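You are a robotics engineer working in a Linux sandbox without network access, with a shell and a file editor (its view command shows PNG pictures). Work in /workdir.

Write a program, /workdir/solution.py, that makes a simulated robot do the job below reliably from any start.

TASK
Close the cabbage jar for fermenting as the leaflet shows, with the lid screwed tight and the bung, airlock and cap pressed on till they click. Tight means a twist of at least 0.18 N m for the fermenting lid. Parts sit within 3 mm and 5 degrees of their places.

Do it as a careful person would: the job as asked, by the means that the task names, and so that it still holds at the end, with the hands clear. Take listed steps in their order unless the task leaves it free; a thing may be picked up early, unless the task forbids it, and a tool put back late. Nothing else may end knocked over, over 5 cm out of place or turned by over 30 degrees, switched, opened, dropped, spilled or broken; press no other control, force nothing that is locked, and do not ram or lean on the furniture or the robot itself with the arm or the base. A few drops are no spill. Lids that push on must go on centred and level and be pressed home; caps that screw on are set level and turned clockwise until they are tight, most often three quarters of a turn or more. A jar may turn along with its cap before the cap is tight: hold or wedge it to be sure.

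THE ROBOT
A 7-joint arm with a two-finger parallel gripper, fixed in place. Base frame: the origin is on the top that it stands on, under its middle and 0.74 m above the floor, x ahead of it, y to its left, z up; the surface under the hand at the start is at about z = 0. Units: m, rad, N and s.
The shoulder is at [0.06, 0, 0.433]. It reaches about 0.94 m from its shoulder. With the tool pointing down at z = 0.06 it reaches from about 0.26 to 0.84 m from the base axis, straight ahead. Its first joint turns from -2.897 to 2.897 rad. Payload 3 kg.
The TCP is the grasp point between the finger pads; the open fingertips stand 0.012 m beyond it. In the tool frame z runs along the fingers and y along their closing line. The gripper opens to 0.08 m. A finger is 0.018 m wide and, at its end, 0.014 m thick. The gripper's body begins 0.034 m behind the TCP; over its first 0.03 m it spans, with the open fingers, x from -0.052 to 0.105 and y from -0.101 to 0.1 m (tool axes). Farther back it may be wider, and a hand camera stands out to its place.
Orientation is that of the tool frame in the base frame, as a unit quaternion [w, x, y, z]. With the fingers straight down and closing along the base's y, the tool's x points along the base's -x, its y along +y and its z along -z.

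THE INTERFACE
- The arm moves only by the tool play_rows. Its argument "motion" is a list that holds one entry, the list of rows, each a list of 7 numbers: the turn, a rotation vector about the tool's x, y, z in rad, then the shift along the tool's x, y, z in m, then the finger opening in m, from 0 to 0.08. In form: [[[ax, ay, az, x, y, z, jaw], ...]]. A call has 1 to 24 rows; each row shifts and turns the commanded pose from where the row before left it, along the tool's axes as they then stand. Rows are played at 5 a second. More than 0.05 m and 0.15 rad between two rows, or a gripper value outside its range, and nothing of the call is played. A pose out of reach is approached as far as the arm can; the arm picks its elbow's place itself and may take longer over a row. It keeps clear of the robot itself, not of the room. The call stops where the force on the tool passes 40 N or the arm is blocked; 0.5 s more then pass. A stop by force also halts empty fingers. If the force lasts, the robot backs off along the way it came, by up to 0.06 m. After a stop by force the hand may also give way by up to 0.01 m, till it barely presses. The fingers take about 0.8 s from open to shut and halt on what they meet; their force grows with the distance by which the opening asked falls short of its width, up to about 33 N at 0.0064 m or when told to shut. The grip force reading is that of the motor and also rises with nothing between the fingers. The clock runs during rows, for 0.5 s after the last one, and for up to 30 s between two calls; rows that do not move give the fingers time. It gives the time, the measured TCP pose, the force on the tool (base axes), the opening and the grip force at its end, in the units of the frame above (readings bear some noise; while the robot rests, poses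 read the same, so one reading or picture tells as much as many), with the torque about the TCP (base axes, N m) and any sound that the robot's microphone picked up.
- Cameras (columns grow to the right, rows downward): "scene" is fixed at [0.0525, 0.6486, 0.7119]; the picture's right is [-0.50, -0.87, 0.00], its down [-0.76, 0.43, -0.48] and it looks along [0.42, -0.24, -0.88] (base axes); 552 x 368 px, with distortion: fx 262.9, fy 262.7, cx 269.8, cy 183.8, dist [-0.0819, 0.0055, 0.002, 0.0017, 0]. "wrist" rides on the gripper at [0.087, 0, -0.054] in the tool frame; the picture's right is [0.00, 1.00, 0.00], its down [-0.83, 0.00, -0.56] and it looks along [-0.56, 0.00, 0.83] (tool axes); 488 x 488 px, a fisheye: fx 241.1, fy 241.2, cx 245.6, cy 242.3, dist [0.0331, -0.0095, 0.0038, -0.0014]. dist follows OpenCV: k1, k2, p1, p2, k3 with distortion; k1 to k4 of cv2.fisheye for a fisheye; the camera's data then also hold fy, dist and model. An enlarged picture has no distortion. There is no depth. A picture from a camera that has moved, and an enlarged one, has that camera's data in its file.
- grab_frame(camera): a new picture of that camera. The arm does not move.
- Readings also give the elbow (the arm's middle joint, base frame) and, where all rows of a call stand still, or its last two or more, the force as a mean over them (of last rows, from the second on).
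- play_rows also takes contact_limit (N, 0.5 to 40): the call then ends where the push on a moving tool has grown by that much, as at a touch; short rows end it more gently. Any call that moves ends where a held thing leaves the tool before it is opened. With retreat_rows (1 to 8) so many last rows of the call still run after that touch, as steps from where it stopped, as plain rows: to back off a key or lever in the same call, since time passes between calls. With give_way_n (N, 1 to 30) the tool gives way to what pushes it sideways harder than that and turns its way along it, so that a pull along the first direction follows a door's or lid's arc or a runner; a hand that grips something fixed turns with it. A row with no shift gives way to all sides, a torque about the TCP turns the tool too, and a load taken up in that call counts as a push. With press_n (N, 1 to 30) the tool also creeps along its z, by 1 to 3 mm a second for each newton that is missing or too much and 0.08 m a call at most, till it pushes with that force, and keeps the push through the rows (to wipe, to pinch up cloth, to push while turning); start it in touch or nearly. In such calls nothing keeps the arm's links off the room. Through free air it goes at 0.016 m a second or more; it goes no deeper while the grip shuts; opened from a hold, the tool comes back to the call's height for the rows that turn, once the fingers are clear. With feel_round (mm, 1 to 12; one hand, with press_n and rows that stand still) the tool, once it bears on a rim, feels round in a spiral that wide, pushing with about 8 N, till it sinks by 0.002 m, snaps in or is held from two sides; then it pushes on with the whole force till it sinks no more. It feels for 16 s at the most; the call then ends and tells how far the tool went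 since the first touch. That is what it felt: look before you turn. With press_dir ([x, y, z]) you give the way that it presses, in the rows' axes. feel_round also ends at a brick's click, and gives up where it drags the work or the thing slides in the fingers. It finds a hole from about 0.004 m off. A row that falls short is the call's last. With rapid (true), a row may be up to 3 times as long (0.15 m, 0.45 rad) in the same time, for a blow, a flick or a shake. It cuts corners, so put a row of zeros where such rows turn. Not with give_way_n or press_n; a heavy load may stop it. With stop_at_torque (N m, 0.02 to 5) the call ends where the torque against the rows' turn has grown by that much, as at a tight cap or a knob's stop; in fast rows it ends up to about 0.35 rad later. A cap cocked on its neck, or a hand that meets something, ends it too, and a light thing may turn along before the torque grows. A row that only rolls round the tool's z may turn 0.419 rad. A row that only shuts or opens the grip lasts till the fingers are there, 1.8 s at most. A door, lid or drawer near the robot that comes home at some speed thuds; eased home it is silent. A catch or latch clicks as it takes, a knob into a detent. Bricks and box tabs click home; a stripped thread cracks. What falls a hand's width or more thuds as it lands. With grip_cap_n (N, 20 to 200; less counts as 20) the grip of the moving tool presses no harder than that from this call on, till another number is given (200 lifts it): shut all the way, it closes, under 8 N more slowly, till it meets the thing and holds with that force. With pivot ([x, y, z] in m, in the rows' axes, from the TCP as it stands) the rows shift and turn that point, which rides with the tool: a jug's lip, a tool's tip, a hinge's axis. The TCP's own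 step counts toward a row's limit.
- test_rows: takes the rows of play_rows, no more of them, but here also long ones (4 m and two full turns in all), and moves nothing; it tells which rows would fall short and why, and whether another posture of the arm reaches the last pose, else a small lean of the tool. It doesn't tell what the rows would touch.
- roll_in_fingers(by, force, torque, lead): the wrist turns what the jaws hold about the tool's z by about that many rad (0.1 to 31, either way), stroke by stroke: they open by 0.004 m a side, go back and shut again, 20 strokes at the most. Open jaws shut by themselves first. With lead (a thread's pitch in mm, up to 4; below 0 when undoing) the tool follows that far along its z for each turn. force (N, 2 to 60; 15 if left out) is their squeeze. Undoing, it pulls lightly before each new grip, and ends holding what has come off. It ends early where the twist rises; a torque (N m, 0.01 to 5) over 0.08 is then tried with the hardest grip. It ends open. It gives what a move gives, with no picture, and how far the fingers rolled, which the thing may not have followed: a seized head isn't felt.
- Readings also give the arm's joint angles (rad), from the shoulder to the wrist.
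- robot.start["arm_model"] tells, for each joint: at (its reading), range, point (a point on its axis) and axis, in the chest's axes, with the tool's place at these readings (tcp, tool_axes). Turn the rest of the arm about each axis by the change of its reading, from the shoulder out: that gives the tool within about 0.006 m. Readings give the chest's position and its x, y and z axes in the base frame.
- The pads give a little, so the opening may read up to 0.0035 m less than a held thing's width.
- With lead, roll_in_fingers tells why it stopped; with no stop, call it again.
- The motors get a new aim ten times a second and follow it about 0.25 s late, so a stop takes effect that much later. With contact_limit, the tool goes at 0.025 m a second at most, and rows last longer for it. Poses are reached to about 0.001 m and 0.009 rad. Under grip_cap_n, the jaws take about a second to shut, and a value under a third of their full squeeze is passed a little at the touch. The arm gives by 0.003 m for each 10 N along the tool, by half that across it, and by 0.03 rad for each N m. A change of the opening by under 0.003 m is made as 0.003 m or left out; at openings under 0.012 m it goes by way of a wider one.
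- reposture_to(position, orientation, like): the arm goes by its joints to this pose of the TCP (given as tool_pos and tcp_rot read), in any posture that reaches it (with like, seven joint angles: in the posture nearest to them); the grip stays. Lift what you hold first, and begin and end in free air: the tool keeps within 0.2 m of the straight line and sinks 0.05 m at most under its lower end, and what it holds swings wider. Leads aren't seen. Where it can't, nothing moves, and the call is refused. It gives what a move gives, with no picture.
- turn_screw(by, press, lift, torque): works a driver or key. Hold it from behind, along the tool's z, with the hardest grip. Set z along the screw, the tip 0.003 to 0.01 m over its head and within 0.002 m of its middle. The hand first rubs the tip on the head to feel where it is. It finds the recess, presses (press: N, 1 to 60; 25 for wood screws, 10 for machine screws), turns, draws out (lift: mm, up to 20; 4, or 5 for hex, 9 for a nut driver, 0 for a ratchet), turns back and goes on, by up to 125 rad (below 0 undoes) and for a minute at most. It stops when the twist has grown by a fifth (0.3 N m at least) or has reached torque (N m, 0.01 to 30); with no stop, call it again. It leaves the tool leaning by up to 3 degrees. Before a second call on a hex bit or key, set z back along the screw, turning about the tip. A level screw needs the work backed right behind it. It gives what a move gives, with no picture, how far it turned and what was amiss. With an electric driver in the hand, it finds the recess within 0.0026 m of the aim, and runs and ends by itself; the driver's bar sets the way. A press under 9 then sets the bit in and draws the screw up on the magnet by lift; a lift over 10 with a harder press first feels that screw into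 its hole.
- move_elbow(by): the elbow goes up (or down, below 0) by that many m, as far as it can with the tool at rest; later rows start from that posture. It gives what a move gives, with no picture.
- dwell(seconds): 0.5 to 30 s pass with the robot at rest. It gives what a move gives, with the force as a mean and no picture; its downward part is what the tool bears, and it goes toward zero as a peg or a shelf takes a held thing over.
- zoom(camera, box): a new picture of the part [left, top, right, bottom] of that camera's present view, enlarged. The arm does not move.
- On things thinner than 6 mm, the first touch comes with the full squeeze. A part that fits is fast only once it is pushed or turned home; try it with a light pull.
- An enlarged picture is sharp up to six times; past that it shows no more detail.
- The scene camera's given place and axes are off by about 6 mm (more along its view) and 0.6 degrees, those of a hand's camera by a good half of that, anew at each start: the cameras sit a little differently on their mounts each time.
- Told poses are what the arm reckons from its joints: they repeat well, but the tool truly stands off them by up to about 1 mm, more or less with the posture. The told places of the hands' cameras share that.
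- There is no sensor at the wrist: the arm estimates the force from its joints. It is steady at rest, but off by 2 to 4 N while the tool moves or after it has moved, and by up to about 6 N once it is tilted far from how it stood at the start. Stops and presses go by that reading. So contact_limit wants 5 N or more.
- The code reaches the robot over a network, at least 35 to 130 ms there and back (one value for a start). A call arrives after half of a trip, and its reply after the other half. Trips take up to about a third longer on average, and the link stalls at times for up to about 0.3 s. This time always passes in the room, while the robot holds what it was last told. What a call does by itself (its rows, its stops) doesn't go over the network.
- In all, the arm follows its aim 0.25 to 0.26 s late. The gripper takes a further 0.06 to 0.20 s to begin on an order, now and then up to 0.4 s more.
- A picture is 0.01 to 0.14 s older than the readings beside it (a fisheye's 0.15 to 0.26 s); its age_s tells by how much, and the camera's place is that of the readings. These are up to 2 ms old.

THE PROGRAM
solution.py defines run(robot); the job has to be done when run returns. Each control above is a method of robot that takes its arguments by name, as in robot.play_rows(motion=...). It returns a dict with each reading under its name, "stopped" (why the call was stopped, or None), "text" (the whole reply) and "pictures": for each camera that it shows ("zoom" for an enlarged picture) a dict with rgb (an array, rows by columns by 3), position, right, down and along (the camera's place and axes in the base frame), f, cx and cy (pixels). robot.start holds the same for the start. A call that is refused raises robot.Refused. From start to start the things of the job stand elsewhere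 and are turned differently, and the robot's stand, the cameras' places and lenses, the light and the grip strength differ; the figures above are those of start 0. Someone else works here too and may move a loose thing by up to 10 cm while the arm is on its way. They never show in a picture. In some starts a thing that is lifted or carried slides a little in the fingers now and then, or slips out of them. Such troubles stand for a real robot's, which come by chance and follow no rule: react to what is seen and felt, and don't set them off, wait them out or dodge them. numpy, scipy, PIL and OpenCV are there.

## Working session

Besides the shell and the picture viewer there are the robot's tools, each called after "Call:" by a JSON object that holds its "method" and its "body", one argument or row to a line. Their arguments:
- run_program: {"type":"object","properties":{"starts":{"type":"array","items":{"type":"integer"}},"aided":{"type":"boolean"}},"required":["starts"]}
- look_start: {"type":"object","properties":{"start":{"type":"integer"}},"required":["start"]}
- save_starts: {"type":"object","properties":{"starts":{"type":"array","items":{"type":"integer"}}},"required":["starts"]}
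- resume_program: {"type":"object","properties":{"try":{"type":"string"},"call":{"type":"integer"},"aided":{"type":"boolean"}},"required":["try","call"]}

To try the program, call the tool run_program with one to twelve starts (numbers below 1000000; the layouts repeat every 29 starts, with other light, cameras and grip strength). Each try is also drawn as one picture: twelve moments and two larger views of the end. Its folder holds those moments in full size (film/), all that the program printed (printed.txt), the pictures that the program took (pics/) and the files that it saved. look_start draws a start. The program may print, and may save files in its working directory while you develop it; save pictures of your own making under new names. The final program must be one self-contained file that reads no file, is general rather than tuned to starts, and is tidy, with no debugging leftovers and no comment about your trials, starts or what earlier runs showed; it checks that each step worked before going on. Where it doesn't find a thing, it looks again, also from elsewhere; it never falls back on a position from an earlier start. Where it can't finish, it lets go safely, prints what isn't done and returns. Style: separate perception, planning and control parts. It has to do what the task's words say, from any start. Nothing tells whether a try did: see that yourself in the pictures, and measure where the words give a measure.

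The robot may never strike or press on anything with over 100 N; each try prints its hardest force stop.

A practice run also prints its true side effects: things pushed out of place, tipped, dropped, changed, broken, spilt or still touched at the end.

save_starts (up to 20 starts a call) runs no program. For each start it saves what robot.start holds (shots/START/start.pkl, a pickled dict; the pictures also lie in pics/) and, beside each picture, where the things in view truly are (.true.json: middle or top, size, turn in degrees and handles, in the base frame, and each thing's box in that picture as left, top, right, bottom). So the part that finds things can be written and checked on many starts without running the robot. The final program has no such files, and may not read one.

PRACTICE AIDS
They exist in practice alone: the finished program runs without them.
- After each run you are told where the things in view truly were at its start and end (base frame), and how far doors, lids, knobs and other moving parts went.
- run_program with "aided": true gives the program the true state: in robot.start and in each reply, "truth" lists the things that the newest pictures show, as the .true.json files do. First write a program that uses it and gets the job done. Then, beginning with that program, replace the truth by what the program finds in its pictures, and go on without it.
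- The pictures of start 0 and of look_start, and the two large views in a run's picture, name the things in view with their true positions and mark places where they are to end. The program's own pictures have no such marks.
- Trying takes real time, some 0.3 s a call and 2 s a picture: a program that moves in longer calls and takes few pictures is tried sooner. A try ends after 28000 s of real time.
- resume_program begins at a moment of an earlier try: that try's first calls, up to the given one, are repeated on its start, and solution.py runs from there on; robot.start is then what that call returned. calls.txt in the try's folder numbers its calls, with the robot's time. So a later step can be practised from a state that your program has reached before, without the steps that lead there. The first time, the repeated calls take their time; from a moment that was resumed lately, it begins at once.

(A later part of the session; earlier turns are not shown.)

```bash
cd /workdir && ls src && wc -l src/*.py && cat src/40_arm.py
```

```text
00_head.py
10_things.py
20_see.py
21_find.py
30_kin.py
31_plan.py
40_arm.py
50_job.py
   118 src/00_head.py
   269 src/10_things.py
   331 src/20_see.py
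   401 src/21_find.py
   142 src/30_kin.py
   425 src/31_plan.py
   192 src/40_arm.py
   514 src/50_job.py
  2392 total


# ======================================================================================
# Control
# ======================================================================================

class Arm:
    """The robot's motion calls, in terms of poses. Every move starts from the measured pose."""

    GIVE = 0.0003  # of the arm along the tool, for each newton
    ROWS = 24      # in one call

    def __init__(self, robot):
        self.robot, self.reading = robot, robot.start
        self.jaw = 0.08          # the opening that the rows ask for
        self.clicked = False     # a snap was heard, and no pop after it
        self.slipped = False     # since the last grip, the robot has told of a thing leaving the fingers
        self.at_rest = True
        self.lag = np.zeros(3)   # how far the last short move ended from its goal
        self.trim = Pose()       # from the reading to the pose that the latest picture gave

    @property
    def _told(self):
        quaternion = np.roll(self.reading["tcp_rot"], -1)
        return Pose(self.reading["tool_pos"], Rotation.from_quat(quaternion).as_matrix())

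    @property
    def pose(self):
        return self._told @ self.trim

    def align(self, pose):
        """Takes a better value for the present pose."""
        self.trim = self._told.inverse() @ pose

    @property
    def joints(self):
        return np.array(self.reading["joint angles"])

    @property
    def opening(self):
        return self.reading["opening"]

    @property
    def pull(self):
        """The downward force on the tool."""
        return -self.reading["wrist_force"][2]

    def call(self, name, **arguments):
        try:
            return getattr(self.robot, name)(**arguments)
        except self.robot.Refused as refusal:
            note("refused", name, str(refusal))
            raise NoWay(f"the robot refused {name} ({refusal})") from None

    def _read(self, reply, watch_load=True):
        self.reading, self.at_rest, self.lag = reply, False, np.zeros(3)
        for sound in re.findall("snap|click|pop", str(reply.get("heard"))):
            self.clicked = sound != "pop"
        if watch_load and "left the tool" in (reply["stopped"] or ""):
            self.slipped = True
            raise Trouble("it slipped out of the fingers")
        return reply["stopped"]

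    def _row(self, start, end):
        return [*turn_vector(start.R.T @ end.R).tolist(), *start.local(end.p).tolist(), float(self.jaw)]

    def _rows_through(self, poses):
        return [self._row(*pair) for pair in zip([self.pose] + poses, poses)]

    def _rows(self, goal, step):
        start = self.pose + -self.lag / 2
        shift, angle = start.gap(goal)
        shares = np.linspace(0, 1, 2 + int(max(shift / step, angle / 0.14)))
        poses = [start.towards(goal, share) for share in shares]
        return [self._row(*pair) for pair in zip(poses, poses[1:])]

    def _still(self, count):
        return [self._row(Pose(), Pose())] * count

    def _play(self, rows, **options):
        """Plays rows; returns why they were stopped, if they were."""
        for first in range(0, len(rows), self.ROWS):
            stopped = self._read(self.call("play_rows", motion=[rows[first:first + self.ROWS]], **options))
            if stopped:
                return stopped
        return None

    def rest(self):
        if not self.at_rest:
            self._read(self.call("dwell", seconds=0.5))
            self.at_rest = True

    def can_follow(self, poses):
        return "every row is in reach" in self.call("test_rows", motion=[self._rows_through(poses)])["text"]

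    def jump(self, pose, posture):
        """Goes by the joints, through free air. Returns False if the robot finds no way."""
        quaternion = np.roll(Rotation.from_matrix(pose.R).as_quat(), 1)
        try:
            stopped = self._read(self.call(
                "reposture_to", position=pose.p.tolist(), orientation=quaternion.tolist(), like=posture.tolist()))
        except NoWay:
            return False
        if stopped:
            raise Trouble(f"the arm stopped on its way ({stopped})")
        return True

    def move(self, goal, step=0.03, within=0.01):
        short = self.pose.gap(goal)[0] < 0.005
        stopped = self._play(self._rows(goal, step))
        if stopped or self.pose.gap(goal)[0] > within:
            raise Trouble(f"the hand did not get where it was sent ({stopped or 'out of reach'})")
        self.lag = (self.pose.p - goal.p) * short

    def settle(self, goal):
        """Moves, and corrects what a press or the friction of the joints leaves over."""
        for _ in range(6):
            self.move(goal)
            if self.pose.gap(goal)[0] < 0.0005:
                return

    def feel(self, goal, limit, step=0.01):
        """Moves slowly until the goal or a touch. Returns whether it was stopped."""
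        for _ in range(4):
            rows = self._rows(goal, step)
            if self._play(rows[:self.ROWS], contact_limit=limit):
                return True
            if len(rows) <= self.ROWS:
                break
        return False

    def grip(self, opening):
        """Opens or shuts the fingers. A soft thing that gives in the grip is not a slip."""
        self.jaw, self.slipped = opening, False
        for _ in range(2):
            if not self._read(self.call("play_rows", motion=[self._still(1)]), watch_load=False):
                return

    def press(self, force, aside):
        """Pushes straight down with a force, and shifts the arm's aim aside as it does so."""
        rows = [self._row(self.pose, self.pose + aside / 4)] * 4 + self._still(4)
        self._play(rows, press_n=force, press_dir=(-self.pose.R[2]).tolist())

    def ease_off(self, aside):
        """Lets a press fade, and takes back the depth by which the arm's aim still lies under the tool."""
        self.press(4, aside)
        self._play([self._row(self.pose, self.pose + Z * max(0.0, -self.pull) * self.GIVE)])

    def twist(self, poses, torque):
        """Goes through poses until the torque grows by so much. Returns why it was stopped; empty if it was not."""
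        return self._play(self._rows_through(poses), stop_at_torque=torque) or ""

    def sweep(self, poses):
        if self._play(self._rows_through(poses)):
            raise Trouble("the hand touched something as it turned")


class Eyes:
    """Takes pictures and wraps them as views."""

    def __init__(self, arm):
        self.arm = arm
        self.cameras = {"wrist": Camera(), "scene": Camera()}
        self.first = {name: self._wide_view(name, arm.reading["pictures"][name]) for name in self.cameras}

    def _view(self, name, picture):
        body = HAND_SCREEN if name == "wrist" else HAND_BODY
        hand = [solid.moved(self.arm.pose) for solid in body + fingers(self.arm.opening)]
        view = View(picture, self.cameras[name], hand)
        if name == "wrist":
            self.arm.align(view.tool)
        return view

    def _wide_view(self, name, picture):
        view = self._view(name, picture)
        view.learn_wood()
        return view

    def wide(self):
        """The whole view from the hand."""
        self.arm.rest()
        return self._wide_view("wrist", self.arm.call("grab_frame", camera="wrist")["pictures"]["wrist"])

    def close(self, point, radius):
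        """An enlarged view from the hand of everything within radius of a point."""
        self.arm.rest()
        lens = copy.copy(self.first["wrist"])
        lens.told = self.arm.pose @ CAMERA
        half = np.clip(radius / lens.pixel_size(point), lens.size[0] / 12, lens.size[0] / 3)
        middle = np.clip(lens.project(point), half, lens.size - half)
        box = np.r_[middle - half, middle + half].round().astype(int).tolist()
        return self._view("wrist", self.arm.call("zoom", camera="wrist", box=box)["pictures"]["zoom"])
```

```bash
cd /workdir && cat src/50_job.py | head -420
```

```text
@dataclass
class Load:
    """What the fingers hold."""
    part: Part
    hold: Pose      # the tool's pose in the part's frame
    origin: Route   # by which it was taken
    width: float    # the opening as it read when the grip was taken


class Handler:
    """Moves the hand about, finds loose parts, picks them up and puts them down."""

    def __init__(self, robot):
        self.arm, self.world = Arm(robot), World()
        self.eyes = Eyes(self.arm)
        self.planner = Planner(Kinematics(robot.start), self.world)
        self.route = None
        self.load = None

    def enter(self, routes):
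        """Goes over to the first route that the robot confirms, and returns that route."""
        refused = []
        for route in routes:
            traits = np.r_[route.path[-1], route.twist]
            if all(abs(traits - other).max() > 0.25 for other in refused):
                if self.cross_to(route):
                    return route
                refused.append(traits)
                if len(refused) == 10:
                    break
        raise NoWay("the hand finds no clear way")

    def cross_to(self, route):
        """Goes from the present route to the upper stretch of another. A load goes no higher than it has to.
        Returns whether the hand got there, and can follow the rest of the route."""
        points, stations = hand_points(round(self.arm.opening, 2)), (-1, -1)
        if self.load:
            points = np.r_[points, load_points(self.load.part, self.load.hold)]
            stations = self.planner.crossing(self.route, route, points) if self.route else stations
        note("route", route, stations)
        self.leave(stations[0])
        hops = self.planner.transit(self.arm.joints, route.path[stations[1]], points)
        if not hops or not all(self.arm.jump(*hop) for hop in hops):
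            return False
        return not route.lead.any() or self.arm.can_follow(route.stations()[stations[1] - 1::-1])

    def descend(self, route):
        self.route = route
        if not self.load:
            self.arm.jaw = route.opening
        self.arm.move(route.near + 0.15 * route.rise)
        self.arm.move(route.near, step=0.012)

    def lift(self):
        """Goes back up the last stretch of the present route. A part that sticks on the jar is left there."""
        here, route, load = self.arm.pose, self.route, self.load
        below_near = route.near.p[2] - here.p[2]
        if load and here.p[2] > 0.1 and below_near > 0.006:
            self.arm.move(here + 0.006 * Z, step=0.002)
            if self.arm.pull > 9:
                self.arm.move(here, step=0.002)
                self.let_go(route.opening)
                raise Trouble(f"the {load.part.name} sticks on the jar")
        if below_near > 0.002:
            self.arm.move(here + route.lead * below_near / route.lead[2], step=0.015)

    def leave(self, station=-1):
        """Goes back up the present route, from wherever on it the hand is, to its top or another station."""
        if self.route:
            self.lift()
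            self.arm.move(Pose(self.route.stations()[station].p, self.arm.pose.R), within=0.1)
            self.route = None

    def wanted(self):
        return [part for part in PARTS
                if part not in self.world.fitted and not (self.load and self.load.part is part)]

    def look_from(self, routes):
        """A wide view from the best of some outlooks, as a list; empty if none can be reached."""
        try:
            self.enter(routes)
        except NoWay:
            return []
        return [self.eyes.wide()]

    def seek(self, part):
        """The pose of a loose part; if that is not known, looks from more and more places."""
        azimuth = bearing(self.world.last_seen.get(part, self.world.holder).p - self.planner.kinematics.foot)
        outlooks = [(0, 0.42, False), (0, 0.42, True), (0.5, 0.6, False), (-0.5, 0.6, False)]
        outlooks += [(swing, 0.42, inward) for swing in (0.7, -0.7, 1.4, -1.4, -2.1) for inward in (True, False)]
        views = []
        for swing, radius, inward in outlooks:
            if part not in self.world.loose:
                views = views[-1:] + self.look_from(self.planner.over_table(azimuth + swing, radius, inward))
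                self.world.study(views, self.wanted())
        if part not in self.world.loose:
            raise Trouble(f"the {part.name} is nowhere to be seen")
        return self.world.loose[part]

    def take(self, part):
        """Picks a part up. Returns False if the hand finds no clear way to it."""
        for _ in range(6):
            pose = self.seek(part)
            routes = itertools.chain(self.planner.to_part(part, pose), self.planner.to_cornered(part, pose))
            try:
                route = self.enter(routes)
            except NoWay:
                return False
            if self.world.study([self.eyes.wide()], self.wanted()):
                continue
            self.descend(route)
            seen = self.world.look_again(self.eyes.close(part.middle(pose), part.shape.size / 2 + 0.03), part)
            if seen:
                hold = pose.inverse() @ route.goal
                shift, angle = route.goal.gap(seen @ hold)
                note("correction", shift, angle, route.gap)
                if shift + 0.1 * angle < min(0.008, 0.001 + route.gap / 2):
                    self.route = replace(route, goal=seen @ hold)
                    self.close_on(part, seen)
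                    del self.world.loose[part]
                    self.lift()
                    return True
        raise Trouble(f"the {part.name} is never where it was last seen")

    def close_on(self, part, pose):
        """Goes down the last stretch of the present route and shuts the fingers on a part."""
        route = self.route
        self.arm.move(route.goal + 0.6 * route.lead, step=0.012)
        if any(self.arm.feel(route.goal + share * route.lead, 9) for share in (0.15, 0)):
            raise Trouble(f"the hand touched something on its way to the {part.name}")
        if self.arm.pose.gap(route.goal)[0] > 0.005:
            raise Trouble(f"the arm cannot reach down to the {part.name}")
        self.arm.grip(part.squeeze)
        note("gripped", part.name, self.arm.opening, self.arm.reading["grasp_force"], self.arm.pose.p - route.goal.p)
        least = 0.001 if part.shows_skirt(pose) else part.width - (0.007 if part is BUNG else 0.0045)
        if not least < self.arm.opening < route.opening - 0.003:
            raise Trouble(f"the fingers shut to {1000 * self.arm.opening:.0f} mm, which is not the {part.name}")
        self.load = Load(part, pose.inverse() @ route.goal @ Pose(-Y * route.aside), route, self.arm.opening)

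    def see_hold(self, gripped=True):
        """How the part sits between the fingers now, or None if it does not show there."""
        part, hold = self.load.part, self.load.hold
        view = self.eyes.close(part.middle(self.arm.pose @ hold.inverse()), part.shape.size / 2 + 0.025)
        return find_in_hand(view, part, hold, gripped)

    def check_hold(self):
        hold = self.see_hold()
        if hold is None:
            raise Trouble(f"the {self.load.part.name} does not show between the fingers")
        self.load.hold = hold

    def still_holds(self):
        """A slip that the robot told of is checked by eye: a lightly held part can set off a false alarm."""
        return (self.load and self.arm.opening > self.load.width - 0.002
                and (not self.arm.slipped or self.see_hold()))

    def let_go(self, opening):
        self.arm.grip(opening)
        self.load = None

    def set_down(self, goal, opening):
        """Feels its way down the last stretch to the table, and lets the part go there."""
        part = self.load.part
        if not self.arm.feel(goal + 0.004 * Z, 6):
            self.arm.feel(goal + 0.0005 * -Z, 6, step=0.001)
        self.world.loose[part] = self.world.last_seen[part] = settled(part, goal @ self.load.hold.inverse())
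        self.let_go(opening)

    def turn_over(self):
        """Swings an upturned part round on the spot, so that it tips on to its foot."""
        part, hold = self.load.part, self.load.hold
        swing, retreat, route = self.planner.turning_over(part, hold, self.arm.joints) or (None,) * 3
        if not route or not self.arm.can_follow((swing + retreat + route.stations())[1::2]):
            raise NoWay(f"there is no room to turn the {part.name} over")
        note("turning over", route)
        self.arm.sweep(swing)
        self.set_down(swing[-1].at_height(best_release(part, hold).height), route.opening)
        self.route = route
        self.arm.sweep(retreat)

    def put_down(self):
        """Sets the held part down where it is easy to take again, or else where it came from."""
        load = self.load
        try:
            if turns_over(load.part, load.hold):
                self.turn_over()
            else:
                self.descend(self.enter(self.planner.to_table(load.part, load.hold, load.origin.opening)))
        except NoWay:
            self.planner.mishaps.append(load.origin.goal)
            self.descend(self.enter([load.origin]))
        if self.load:
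            self.set_down(self.route.goal, self.route.opening)
        self.leave()


# ======================================================================================
# The job
# ======================================================================================

class Job(Handler):
    """Builds the jar up part by part."""

    ATTEMPTS = 10
    NUDGES = [0.00055 * np.sqrt(k) * heading(2.4 * k) for k in range(10)]

    def survey(self):
        """Finds the jar, sets the hand camera right on its holder, and looks over the table."""
        foot, views = self.planner.kinematics.foot, [self.eyes.first["wrist"]]
        fit = find_holder(views[0]) or find_holder(self.eyes.first["scene"])
        azimuth = bearing(self.arm.pose.p - foot)
        for stop in sorted(np.arange(-2.1, 2.2, 0.6), key=lambda angle: abs(angle - azimuth)):
            if not fit:
                fit = best([find_holder(view) for view in self.look_from(self.planner.over_table(stop, 0.42))], 0)
        if not fit:
            raise Trouble("the jar is nowhere to be seen")
        self.world.holder = fit.pose
        azimuth = bearing(fit.pose.p - foot)
        for swing, radius in ((0.9, 0.42), (0.4, 0.55), (-1.5, 0.38), (-0.85, 0.42), (-0.2, 0.42)):
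            views += self.look_from(self.planner.over_table(azimuth + swing, radius))
        fit = best([find_holder(view) for view in views[-2:]], 0) or fit
        self.world.holder = fit.pose
        for _ in range(2):
            close = self.jar_views((1, 0, -1), self.world.holder.p + 0.04 * Z, 0.13)
            holder = calibrate(self.world.holder, close, views)
            if holder:
                self.world.holder = holder
                self.world.see_neck(close[::2])
                note("holder", holder, self.eyes.cameras["wrist"].error)
                self.world.study(views, PARTS)
                return
        raise Trouble("the views of the jar's holder do not agree")

    def jar_views(self, sides, point, radius):
        views = []
        for side in sides:
            self.enter(self.planner.over_jar(side))
            views.append(self.eyes.close(point, radius))
        return views

    def fetch(self, part):
        """Picks a part up in a grip that fits the jar. If other parts hem it in, they are moved away first."""
        for _ in range(8):
            if self.take(part):
                if self.load.origin.direct:
                    return
            elif not any(self.take(other) for other in self.world.neighbours(part)):
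                self.world.forget(part)
                raise NoWay("the hand finds no clear way to it")
            self.put_down()
        raise Trouble(f"there is no grip on the {part.name} that fits the jar")

    def insert(self, part):
        """Lowers the held part on to its seat; where it sticks, tries again a little to the side.
        The bung goes in more easily at some turns than at others, so it is also turned between tries."""
        try:
            route = self.enter(self.planner.to_jar(part, self.load.hold))
        except NoWay:
            self.planner.rule_out(part, self.load.hold)
            raise
        seated = route.goal @ self.load.hold.inverse()
        self.descend(route)
        self.arm.clicked = False
        for nudge, swing in zip(self.NUDGES, itertools.cycle((0.0, np.pi / 4 * (part is BUNG)))):
            self.check_hold()
            self.route = replace(route, goal=(seated + nudge) @ self.load.hold)
            if self.lower(part, seated.turned(Z * swing) + nudge):
                self.world.fitted[part] = seated
                return
            self.lift()
        raise Trouble(f"the {part.name} does not go on")

    def lower(self, part, pose):
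        """Brings the held part down to a pose, slowly enough not to jolt the jar. Returns whether it got there.

        The bung first finds its hole in the soft grip, and is then gripped hard and pressed in.
        """
        hold, above = self.load.hold, part.mouth - pose.p[2]
        goal = pose @ hold
        self.arm.move(goal + Z * (above + 0.011))
        if self.arm.pose.gap(goal)[1] < 0.012:
            goal = Pose(pose.p, self.arm.pose.R @ hold.R.T) @ hold
        for gap in (0.008, 0.005, 0.0025):
            self.arm.move(goal + Z * (above + gap))
        note("at mouth", (self.arm.pose.p - goal.p) * 1000, (self.arm.pose @ hold.inverse()).lean)

        def arrived():
            note("lowered", (self.arm.pose.p - goal.p) * 1000, self.arm.reading["wrist_force"], self.arm.clicked)
            return self.arm.clicked or self.arm.pose.p[2] - goal.p[2] < part.play

        if part is BUNG:
            self.arm.feel(goal + Z * (above - 0.003), 10, step=0.0005)
            self.push_bung(goal.p[2] + 0.0008)
            return arrived()
        for _ in range(2):
            self.arm.feel(goal, 6, step=0.001)
            if arrived():
                if part in (DISC, WEIGHT, BELL):
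                    self.arm.settle(goal.at_height(self.arm.pose.p[2]))
                return True
        return False

    def take_fitted(self, part):
        """Takes a new grip from above on a part that is on the jar."""
        pose = self.world.fitted[part]
        self.descend(self.enter(self.planner.to_fitted(part, pose)))
        self.close_on(part, pose)

    def turned(self):
        """How far the hand has turned clockwise from the goal of its route."""
        middle = self.route.twist / 2
        return middle + wrap(bearing(self.route.goal.R[:, 0]) - bearing(self.arm.pose.R[:, 0]) - middle)

    def arc(self, angle, step, rise=0.0, pitch=0.0):
        """Poses about the held part's axis, from the present turn of the hand to the given one.
        They begin higher by rise, and sink by pitch for each full turn."""
        start, goal = self.turned(), self.route.goal.at_height(self.arm.pose.p[2] + rise)
        return [goal.turned(-Z * stop, (goal @ self.load.hold.inverse()).p) + Z * pitch * (start - stop) / (2 * np.pi)
                for stop in np.linspace(start, angle, 2 + int(abs(angle - start) / step))[1:]]

    def even_hold(self):
        """The present hold, as it would be had the part not slid in the fingers."""
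        return Pose(Z * grip_height(self.load.part, slant_of(self.load.hold)), self.load.hold.R)

    def grip_again(self, squeeze):
        """Opens the fingers, turns back to where the twist began, and shuts them evenly on the part."""
        load = self.load
        self.arm.grip(load.part.width + 0.016)
        self.arm.sweep(self.arc(0.0, 0.14, rise=0.003))
        seen = self.see_hold(gripped=False)
        if seen is None:
            raise Trouble(f"the {load.part.name} does not show on the jar")
        load.hold = self.even_hold()
        self.route.goal = Pose(self.arm.pose @ seen.inverse().p, self.route.goal.R @ load.hold.R.T) @ load.hold
        self.arm.settle(self.route.goal)
        note("settled", self.route.goal.local(self.arm.pose.p) * 1000)
        self.arm.grip(squeeze)
        note("gripped again", self.route.goal.local(self.arm.pose.p) * 1000, self.arm.opening, self.arm.reading["grasp_force"], self.arm.reading["wrist_force"])
        if abs(self.arm.opening - load.part.width) > 0.0045:
            raise Trouble(f"the fingers missed the {load.part.name}")

    def screw_tight(self):
        """Turns the lid until the torque stops it, and stops it again as soon as it is turned on."""
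        was_hard, stopped, total = False, "", 0.0
        while total < 16:
            slid = self.load.hold.gap(self.even_hold())[0] > 0.0025
            if slid or self.turned() > self.route.twist - 0.2 or (stopped and not was_hard):
                self.grip_again(LID.squeeze)
            start, (step, torque) = self.turned(), (0.04, 0.5) if was_hard else (0.1, 0.4)
            rise = np.clip(-(self.arm.pull + 3) * self.arm.GIVE / 2, -0.001, 0.001)
            end = min(start + 23.5 * step, self.route.twist)
            stopped = self.arm.twist(self.arc(end, step, rise, THREAD_PITCH), torque)
            angle, height = self.turned() - start, (self.arm.pose @ self.load.hold.inverse()).p[2] - LID.seat
            note("twist", angle, stopped[:40], height * 1000, self.arm.reading["torque"], self.arm.reading["wrist_force"], self.arm.opening)
            if "torque" in stopped and was_hard and angle < 0.35:
                if height > 0.003:
                    raise Trouble("the lid jams before it is down")
                return
            was_hard, total = "torque" in stopped, total + max(angle, 0.3)
        raise Trouble("the lid turns without getting tight")

    def press(self, forces, floor=0.0):
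        """Presses with each force in turn, until there is a click, the hand is down at floor, or it skids aside.
        The arm bends sideways under the load, which would tilt the part, so its aim is shifted against that."""
        start, shifted = self.arm.pose.p, np.zeros(3)
        for force in forces:
            aside = flat(start - self.arm.pose.p)
            self.arm.press(force, aside)
            shifted += aside
            note("pressed", force, (self.arm.pose.p - self.route.goal.p) * 1000, self.arm.reading["wrist_force"], self.arm.clicked)
            if self.arm.clicked or self.arm.pose.p[2] < floor or norm(flat(self.arm.pose.p - start)) > 0.0025:
                break
        self.arm.ease_off(-shifted)
        note("eased", (self.arm.pose.p - self.route.goal.p) * 1000, self.arm.reading["wrist_force"])

    def push_bung(self, floor=0.0):
        """Grips the bung hard and slides it down its hole, with too little force to jolt the jar."""
        self.arm.grip(0.0)
        if not self.arm.clicked:
            self.press((10, 15, 20, 20), floor)

    def press_home(self, part):
        if part is BUNG and not self.arm.clicked:
            self.turn_to_click(part)
        if not self.arm.clicked:
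            self.press((10, 15, 20, 25, 30))
        if not self.arm.clicked:
            raise Trouble(f"the {part.name} does not click")

    def loosen(self, squeeze):
        """Eases the grip without letting go, and centres the twist on the part as it stands."""
        self.arm.grip(squeeze)
        self.check_hold()
        foot = self.load.hold.inverse().p
        self.route.goal += flat(self.arm.pose @ foot - self.route.goal @ foot)

    def turn_to_click(self, part):
        """Turns a part in its seat. The grip is light, so that its snap does not jolt what lies in the jar."""
        for take_hold in (self.loosen, self.grip_again, self.grip_again):
            take_hold(part.width - 0.0018)
            note("light", self.arm.opening, self.arm.reading["grasp_force"], self.arm.reading["wrist_force"], self.arm.clicked)
            start, end = self.turned(), self.route.twist
            for angle in np.linspace(start, end, 2 + int(abs(end - start) / 0.21))[1:]:
                if not self.arm.clicked:
                    self.arm.sweep(self.arc(angle, 0.11))
                    note("turned", angle, (self.arm.pose.p - self.route.goal.p) * 1000, self.arm.reading["wrist_force"], self.arm.reading["grasp_force"], self.arm.clicked)
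            if self.arm.clicked:
                return
        self.grip_again(0.0)

    def inspect(self, part):
        """Looks at the jar from two sides, and notes whether and where it carries the part."""
        self.world.fitted.pop(part, None)
        seat = self.world.seat(part)
        views = self.jar_views((1, -1), part.middle(seat), part.shape.size / 2 + 0.035)
        if part in (DISC, WEIGHT):
            self.world.see_neck(views)
        pose = find_on_jar(views, part, seat)
```

```bash
cd /workdir && sed -n 420,520p src/50_job.py; cat x36.py; cat x32.py; cat res.py x6.py; cat build.sh
```

```text
        pose = find_on_jar(views, part, seat)
        if pose:
            self.world.fitted[part] = pose.at_height(max(pose.p[2], part.seat))

    def set_right(self, part):
        """Takes hold of a part that is on the jar already, and brings it to its seat if it is not there."""
        pose, seat, centred = self.world.fitted[part], self.world.seat(part), self.world.centred(part)
        self.take_fitted(part)
        if part in (DISC, WEIGHT) and pose.p[2] < seat.p[2] + part.play:
            self.arm.settle(self.route.goal + flat(seat.p - pose.p))
        elif not centred:
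            del self.world.fitted[part]
            self.insert(part)
        elif part is BUNG:
            self.push_bung()

    def put_on(self, part):
        """One attempt at a step of the leaflet."""
        if part in self.world.fitted:
            self.set_right(part)
        else:
            self.fetch(part)
            self.insert(part)
            if part is AIRLOCK and not self.arm.clicked:
                self.let_go(part.width + part.ease)
                self.take_fitted(part)
        if part is LID:
            self.screw_tight()
        elif part in SNAP_FITS:
            self.press_home(part)
        self.let_go(part.width + part.ease)
        self.inspect(part)
        if not self.is_home(part):
            raise Trouble(f"the {part.name} does not sit right on the jar")

    def is_home(self, part):
        return part in self.world.fitted and (self.arm.clicked if part in SNAP_FITS else self.world.seated(part))

    def clear_hand(self):
        """Gets the hand empty and up after a mishap."""
        part = self.load and self.load.part
        if part not in self.world.fitted and self.still_holds():
            self.put_down()
            self.world.study([self.eyes.wide()], [part])
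        else:
            if part:
                self.world.last_seen[part] = Pose(self.arm.pose.p)
            self.let_go(max(self.arm.jaw, self.route.opening if self.route else 0.08))
            self.leave()

    def recover(self, part):
        """Notes where a mishap came, clears the hand, and finds out if the part is on the jar."""
        at_jar = norm(flat(self.arm.pose.p - self.world.holder.p)) < 0.1
        if self.route:
            self.planner.mishaps.append(self.route.goal)
        self.clear_hand()
        if at_jar and part not in self.world.loose:
            self.inspect(part)

    def complete(self, part):
        self.arm.clicked = False
        for attempt in range(self.ATTEMPTS):
            self.world.leeway = min(0.0002 * attempt, 0.001)
            try:
                if attempt:
                    self.recover(part)
                if part is LID or not self.is_home(part):
                    self.put_on(part)
                return
            except Trouble as trouble:
                print(f"{part.name}: {trouble}")
        raise Trouble(f"the {part.name} could not be put on")

    def give_up(self):
        """Leaves the hand empty and clear of everything, as far as that can be done."""
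        for _ in range(2):
            try:
                self.clear_hand()
                return
            except Trouble as trouble:
                print(f"While letting go: {trouble}")


def run(robot):
    job, todo = Job(robot), list(PARTS)
    try:
        job.survey()
        while todo:
            note("=====", todo[0].name)
            job.complete(todo[0])
            todo.pop(0)
        print("The jar is closed.")
    except Trouble as trouble:
        print(f"Stopped: {trouble}. Not done: {', '.join(part.name for part in todo)}.")
        job.give_up()

def run(robot):
    rng = np.random.default_rng(1)
    arm = Arm(robot); arm.jaw = 0.06; p0 = arm.pose; c = np.array([0.2937, -0.0666, 0.175])
    def rel():
        T = {t['name'].split()[-1]: t for t in robot.grab_frame(camera="scene").get('truth') or []}
        return '%d,%d' % tuple(np.round((np.array(T['disc']['centre']) - T['jar']['centre'])[:2] * 1000))
    out = []
    for i in range(24):
        arm.move(p0 + flat(rng.normal(0, 0.0007, 3))); arm.grip(0.0); arm.grip(0.06); out.append(rel())
    print('grip', *out)
    for step in (0.1, 0.05):
        out = []; arm.grip(0.06); arm.settle(p0); arm.grip(0.0); base = arm.pose
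        for i in range(20):
            a0, a1 = (0, 1.2) if i % 2 == 0 else (1.2, 0)
            poses = [base.turned(Z * a, c) + Z * a * 0.0045 / 6.28 for a in np.linspace(a0, a1, 1 + round(1.2 / step))[1:]]
            arm._play(arm._rows_through(poses)); out.append(rel())
        print('twist', step, *out, arm.reading['wrist_force'])

MODES = 'W'; TRIALS = 30
def truth(robot):
    r = robot.grab_frame(camera="wrist")
    T = {t['name'].split()[-1]: t for t in r.get('truth') or []}
    if not all(k in T for k in ('bung', 'lid', 'jar', 'disc', 'weight')):
        T.update({t['name'].split()[-1]: t for t in robot.grab_frame(camera="scene").get('truth') or []})
    return T
def rel(T): return int((T['bung']['yaw'] - T['lid']['yaw'] + 45) % 90 - 45)
def off(T, k): return np.round((np.array(T[k]['centre']) - T['jar']['centre'])[:2] * 1000).astype(int)

def run(robot):
    rng = np.random.default_rng(int(_time.time()))
    arm = Arm(robot); p0 = arm.pose + -0.0012 * Z
    hold = p0.inverse() @ Pose((p0.p + p0.axis * (p0.p[2] - 0.1785) / -p0.axis[2]))
    worst = [0]; read = arm._read
    def spy(reply, watch_load=True):
        m = re.search(r'at (\d+) N', reply['stopped'] or '')
        if m: worst[0] = max(worst[0], int(m.group(1)))
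        return read(reply, False)
    arm._read = spy
    def turn_by(a, nrows=2):
        here = arm.pose; c = (here @ hold).p
        goal = here.turned(Z * a, c) + np.clip(np.array(arm.reading['wrist_force']) * (0.00007, 0.00007, 0.00015), -0.001, 0.001)
        return arm._play(arm._rows_through([here.towards(goal, (i + 1) / nrows) for i in range(nrows)]))
    def regrip(a, err=0.0003, squeeze=0.0):
        arm.grip(0.034)
        goal = arm.pose.turned(Z * a, (arm.pose @ hold).p); goal = goal + ((p0 @ hold).p - (goal @ hold).p) + flat(rng.normal(0, err, 3))
        for _ in range(2):
            try: arm.settle(goal); break
            except Trouble: pass
        arm.grip(squeeze)
    def press(forces, floor):
        start, shifted, out = arm.pose.p, np.zeros(3), []
        for force in forces:
            aside = flat(start - arm.pose.p); arm.press(force, aside); shifted += aside; out.append('%d:%.1f' % (force, (arm.pose.p[2] - p0.p[2]) * 1000))
            if arm.clicked or arm.pose.p[2] < floor: break
        arm.ease_off(-shifted); return ' '.join(out)
    def unsnap():
        arm.grip(0.0); n = 0
        while arm.clicked and n < 14: turn_by(-0.1); n += 1
    yaw0 = bearing(p0.R[:, 0])
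    for trial in range(TRIALS):
        mode = MODES[trial % len(MODES)]; info = ''
        if trial:
            unsnap(); turn_by(-0.12)
            regrip(wrap(yaw0 - 0.5 + rng.uniform(-0.4, 0.4) - bearing(arm.pose.R[:, 0])))
            if arm.clicked: unsnap(); turn_by(-0.12)
            try: arm.move(arm.pose + Z * (0.011 if mode == 'P' else 0.005), step=0.002)
            except Trouble as t: info += 'LIFT '
            U = truth(robot)
            want = rng.uniform(-18, 18) if mode == 'P' else rng.uniform(-66, -24)
            turn_by(np.radians((want - rel(U) + 45) % 90 - 45), 7)
            T = truth(robot); worst[0] = 0
            info += press((10, 15, 20, 20), p0.p[2] + 0.0012)
        else: arm.grip(0.0); T = truth(robot)
        info += ' w%.1f' % (arm.opening * 1000)
        if mode == 'H':
            for _ in range(3):
                if arm.opening > 0.02385 or arm.clicked: break
                regrip(-np.radians(27 if arm.opening < 0.02285 else 12)); info += '>%.1f' % (arm.opening * 1000) + '!' * arm.clicked
        if arm.opening < 0.02: print('lost'); return
        if mode in 'MWK' and not arm.clicked:
            z = arm.pose.p[2]; arm._play([arm._row(arm.pose, arm.pose + Z * 0.0009)]); info += ' up%.1f' % ((arm.pose.p[2] - z) * 1000)
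        if mode == 'W' and not arm.clicked: arm.grip(0.029); info += '!' * arm.clicked
        if mode in 'LMW' and not arm.clicked: arm.grip(0.0243 if mode == 'W' else 0.0232); info += ' c%.1f/%.0f' % (arm.opening * 1000, arm.reading['grasp_force']) + '!' * arm.clicked
        info += ' z%.1f' % ((arm.pose.p[2] - p0.p[2]) * 1000)
        n = 0; before = (0, 0)
        while not arm.clicked and n < 16:
            before = (arm.opening, arm.reading['grasp_force']); turn_by(0.12 if mode == 'H' else 0.2); n += 1
        o = arm.opening; U = truth(robot)
        print(trial, mode, rel(T), '>', rel(U), info, 'n', n, 'o%.1f/%.0f>%.1f' % (before[0] * 1000, before[1], o * 1000), 'at', off(T, 'disc'), 'd', off(U, 'disc') - off(T, 'disc'), 'w', off(U, 'weight') - off(T, 'weight'), 'lid', int(U['lid']['yaw'] - U['jar']['yaw']), 'STOP %d' % worst[0] if worst[0] else '')

def _resume(robot):
    import glob
    t, p = robot.start['time'], robot.start['tool_pos']
    best_ = None
    for path in sorted(glob.glob('/workdir/runs/*/ckpt_*.pkl'), reverse=True):
        try: meta = _pickle.load(open(path + '.meta', 'rb'))
        except Exception: continue
        d = abs(meta[0] - t) / 1000 + norm(np.array(meta[1]) - p) + 0.01 * norm(np.array(meta[2]) - robot.start['joint angles'])
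        if best_ is None or d < best_[0]: best_ = d, path
    note('resume from', best_, t)
    job = _load(best_[1], robot)
    job.arm.reading = robot.start
    job.arm.slipped = False; job.planner.mishaps = []; job.planner.jar_routes = {}
    w = job.world
    if not hasattr(w, 'wall'):
        place, across = w.leaflet.p, w.leaflet.R[:, 1]
        w.wall = w.table.edge(place, across * np.sign(across @ (place - w.holder.p)))
    name = best_[1].split('ckpt_')[1][:-4]
    return job, [part for part in PARTS[[p.name.split()[-1] for p in PARTS].index(name):]]

def run(robot):
    job, todo = _resume(robot)
    job.planner.jar_routes = {}
    try:
        while todo:
            note("=====", todo[0].name)
            job.complete(todo[0])
            todo.pop(0)
        print("The jar is closed.")
    except Trouble as trouble:
        print(f"Stopped: {trouble}. Not done: {', '.join(part.name for part in todo)}.")
#!/bin/bash
cd /workdir
if [ "$1" = final ]; then python strip.py > solution.py; else cat src/*.py dev.py devnote.py $1 devrun.py > solution.py; fi
python -c "import solution"
```

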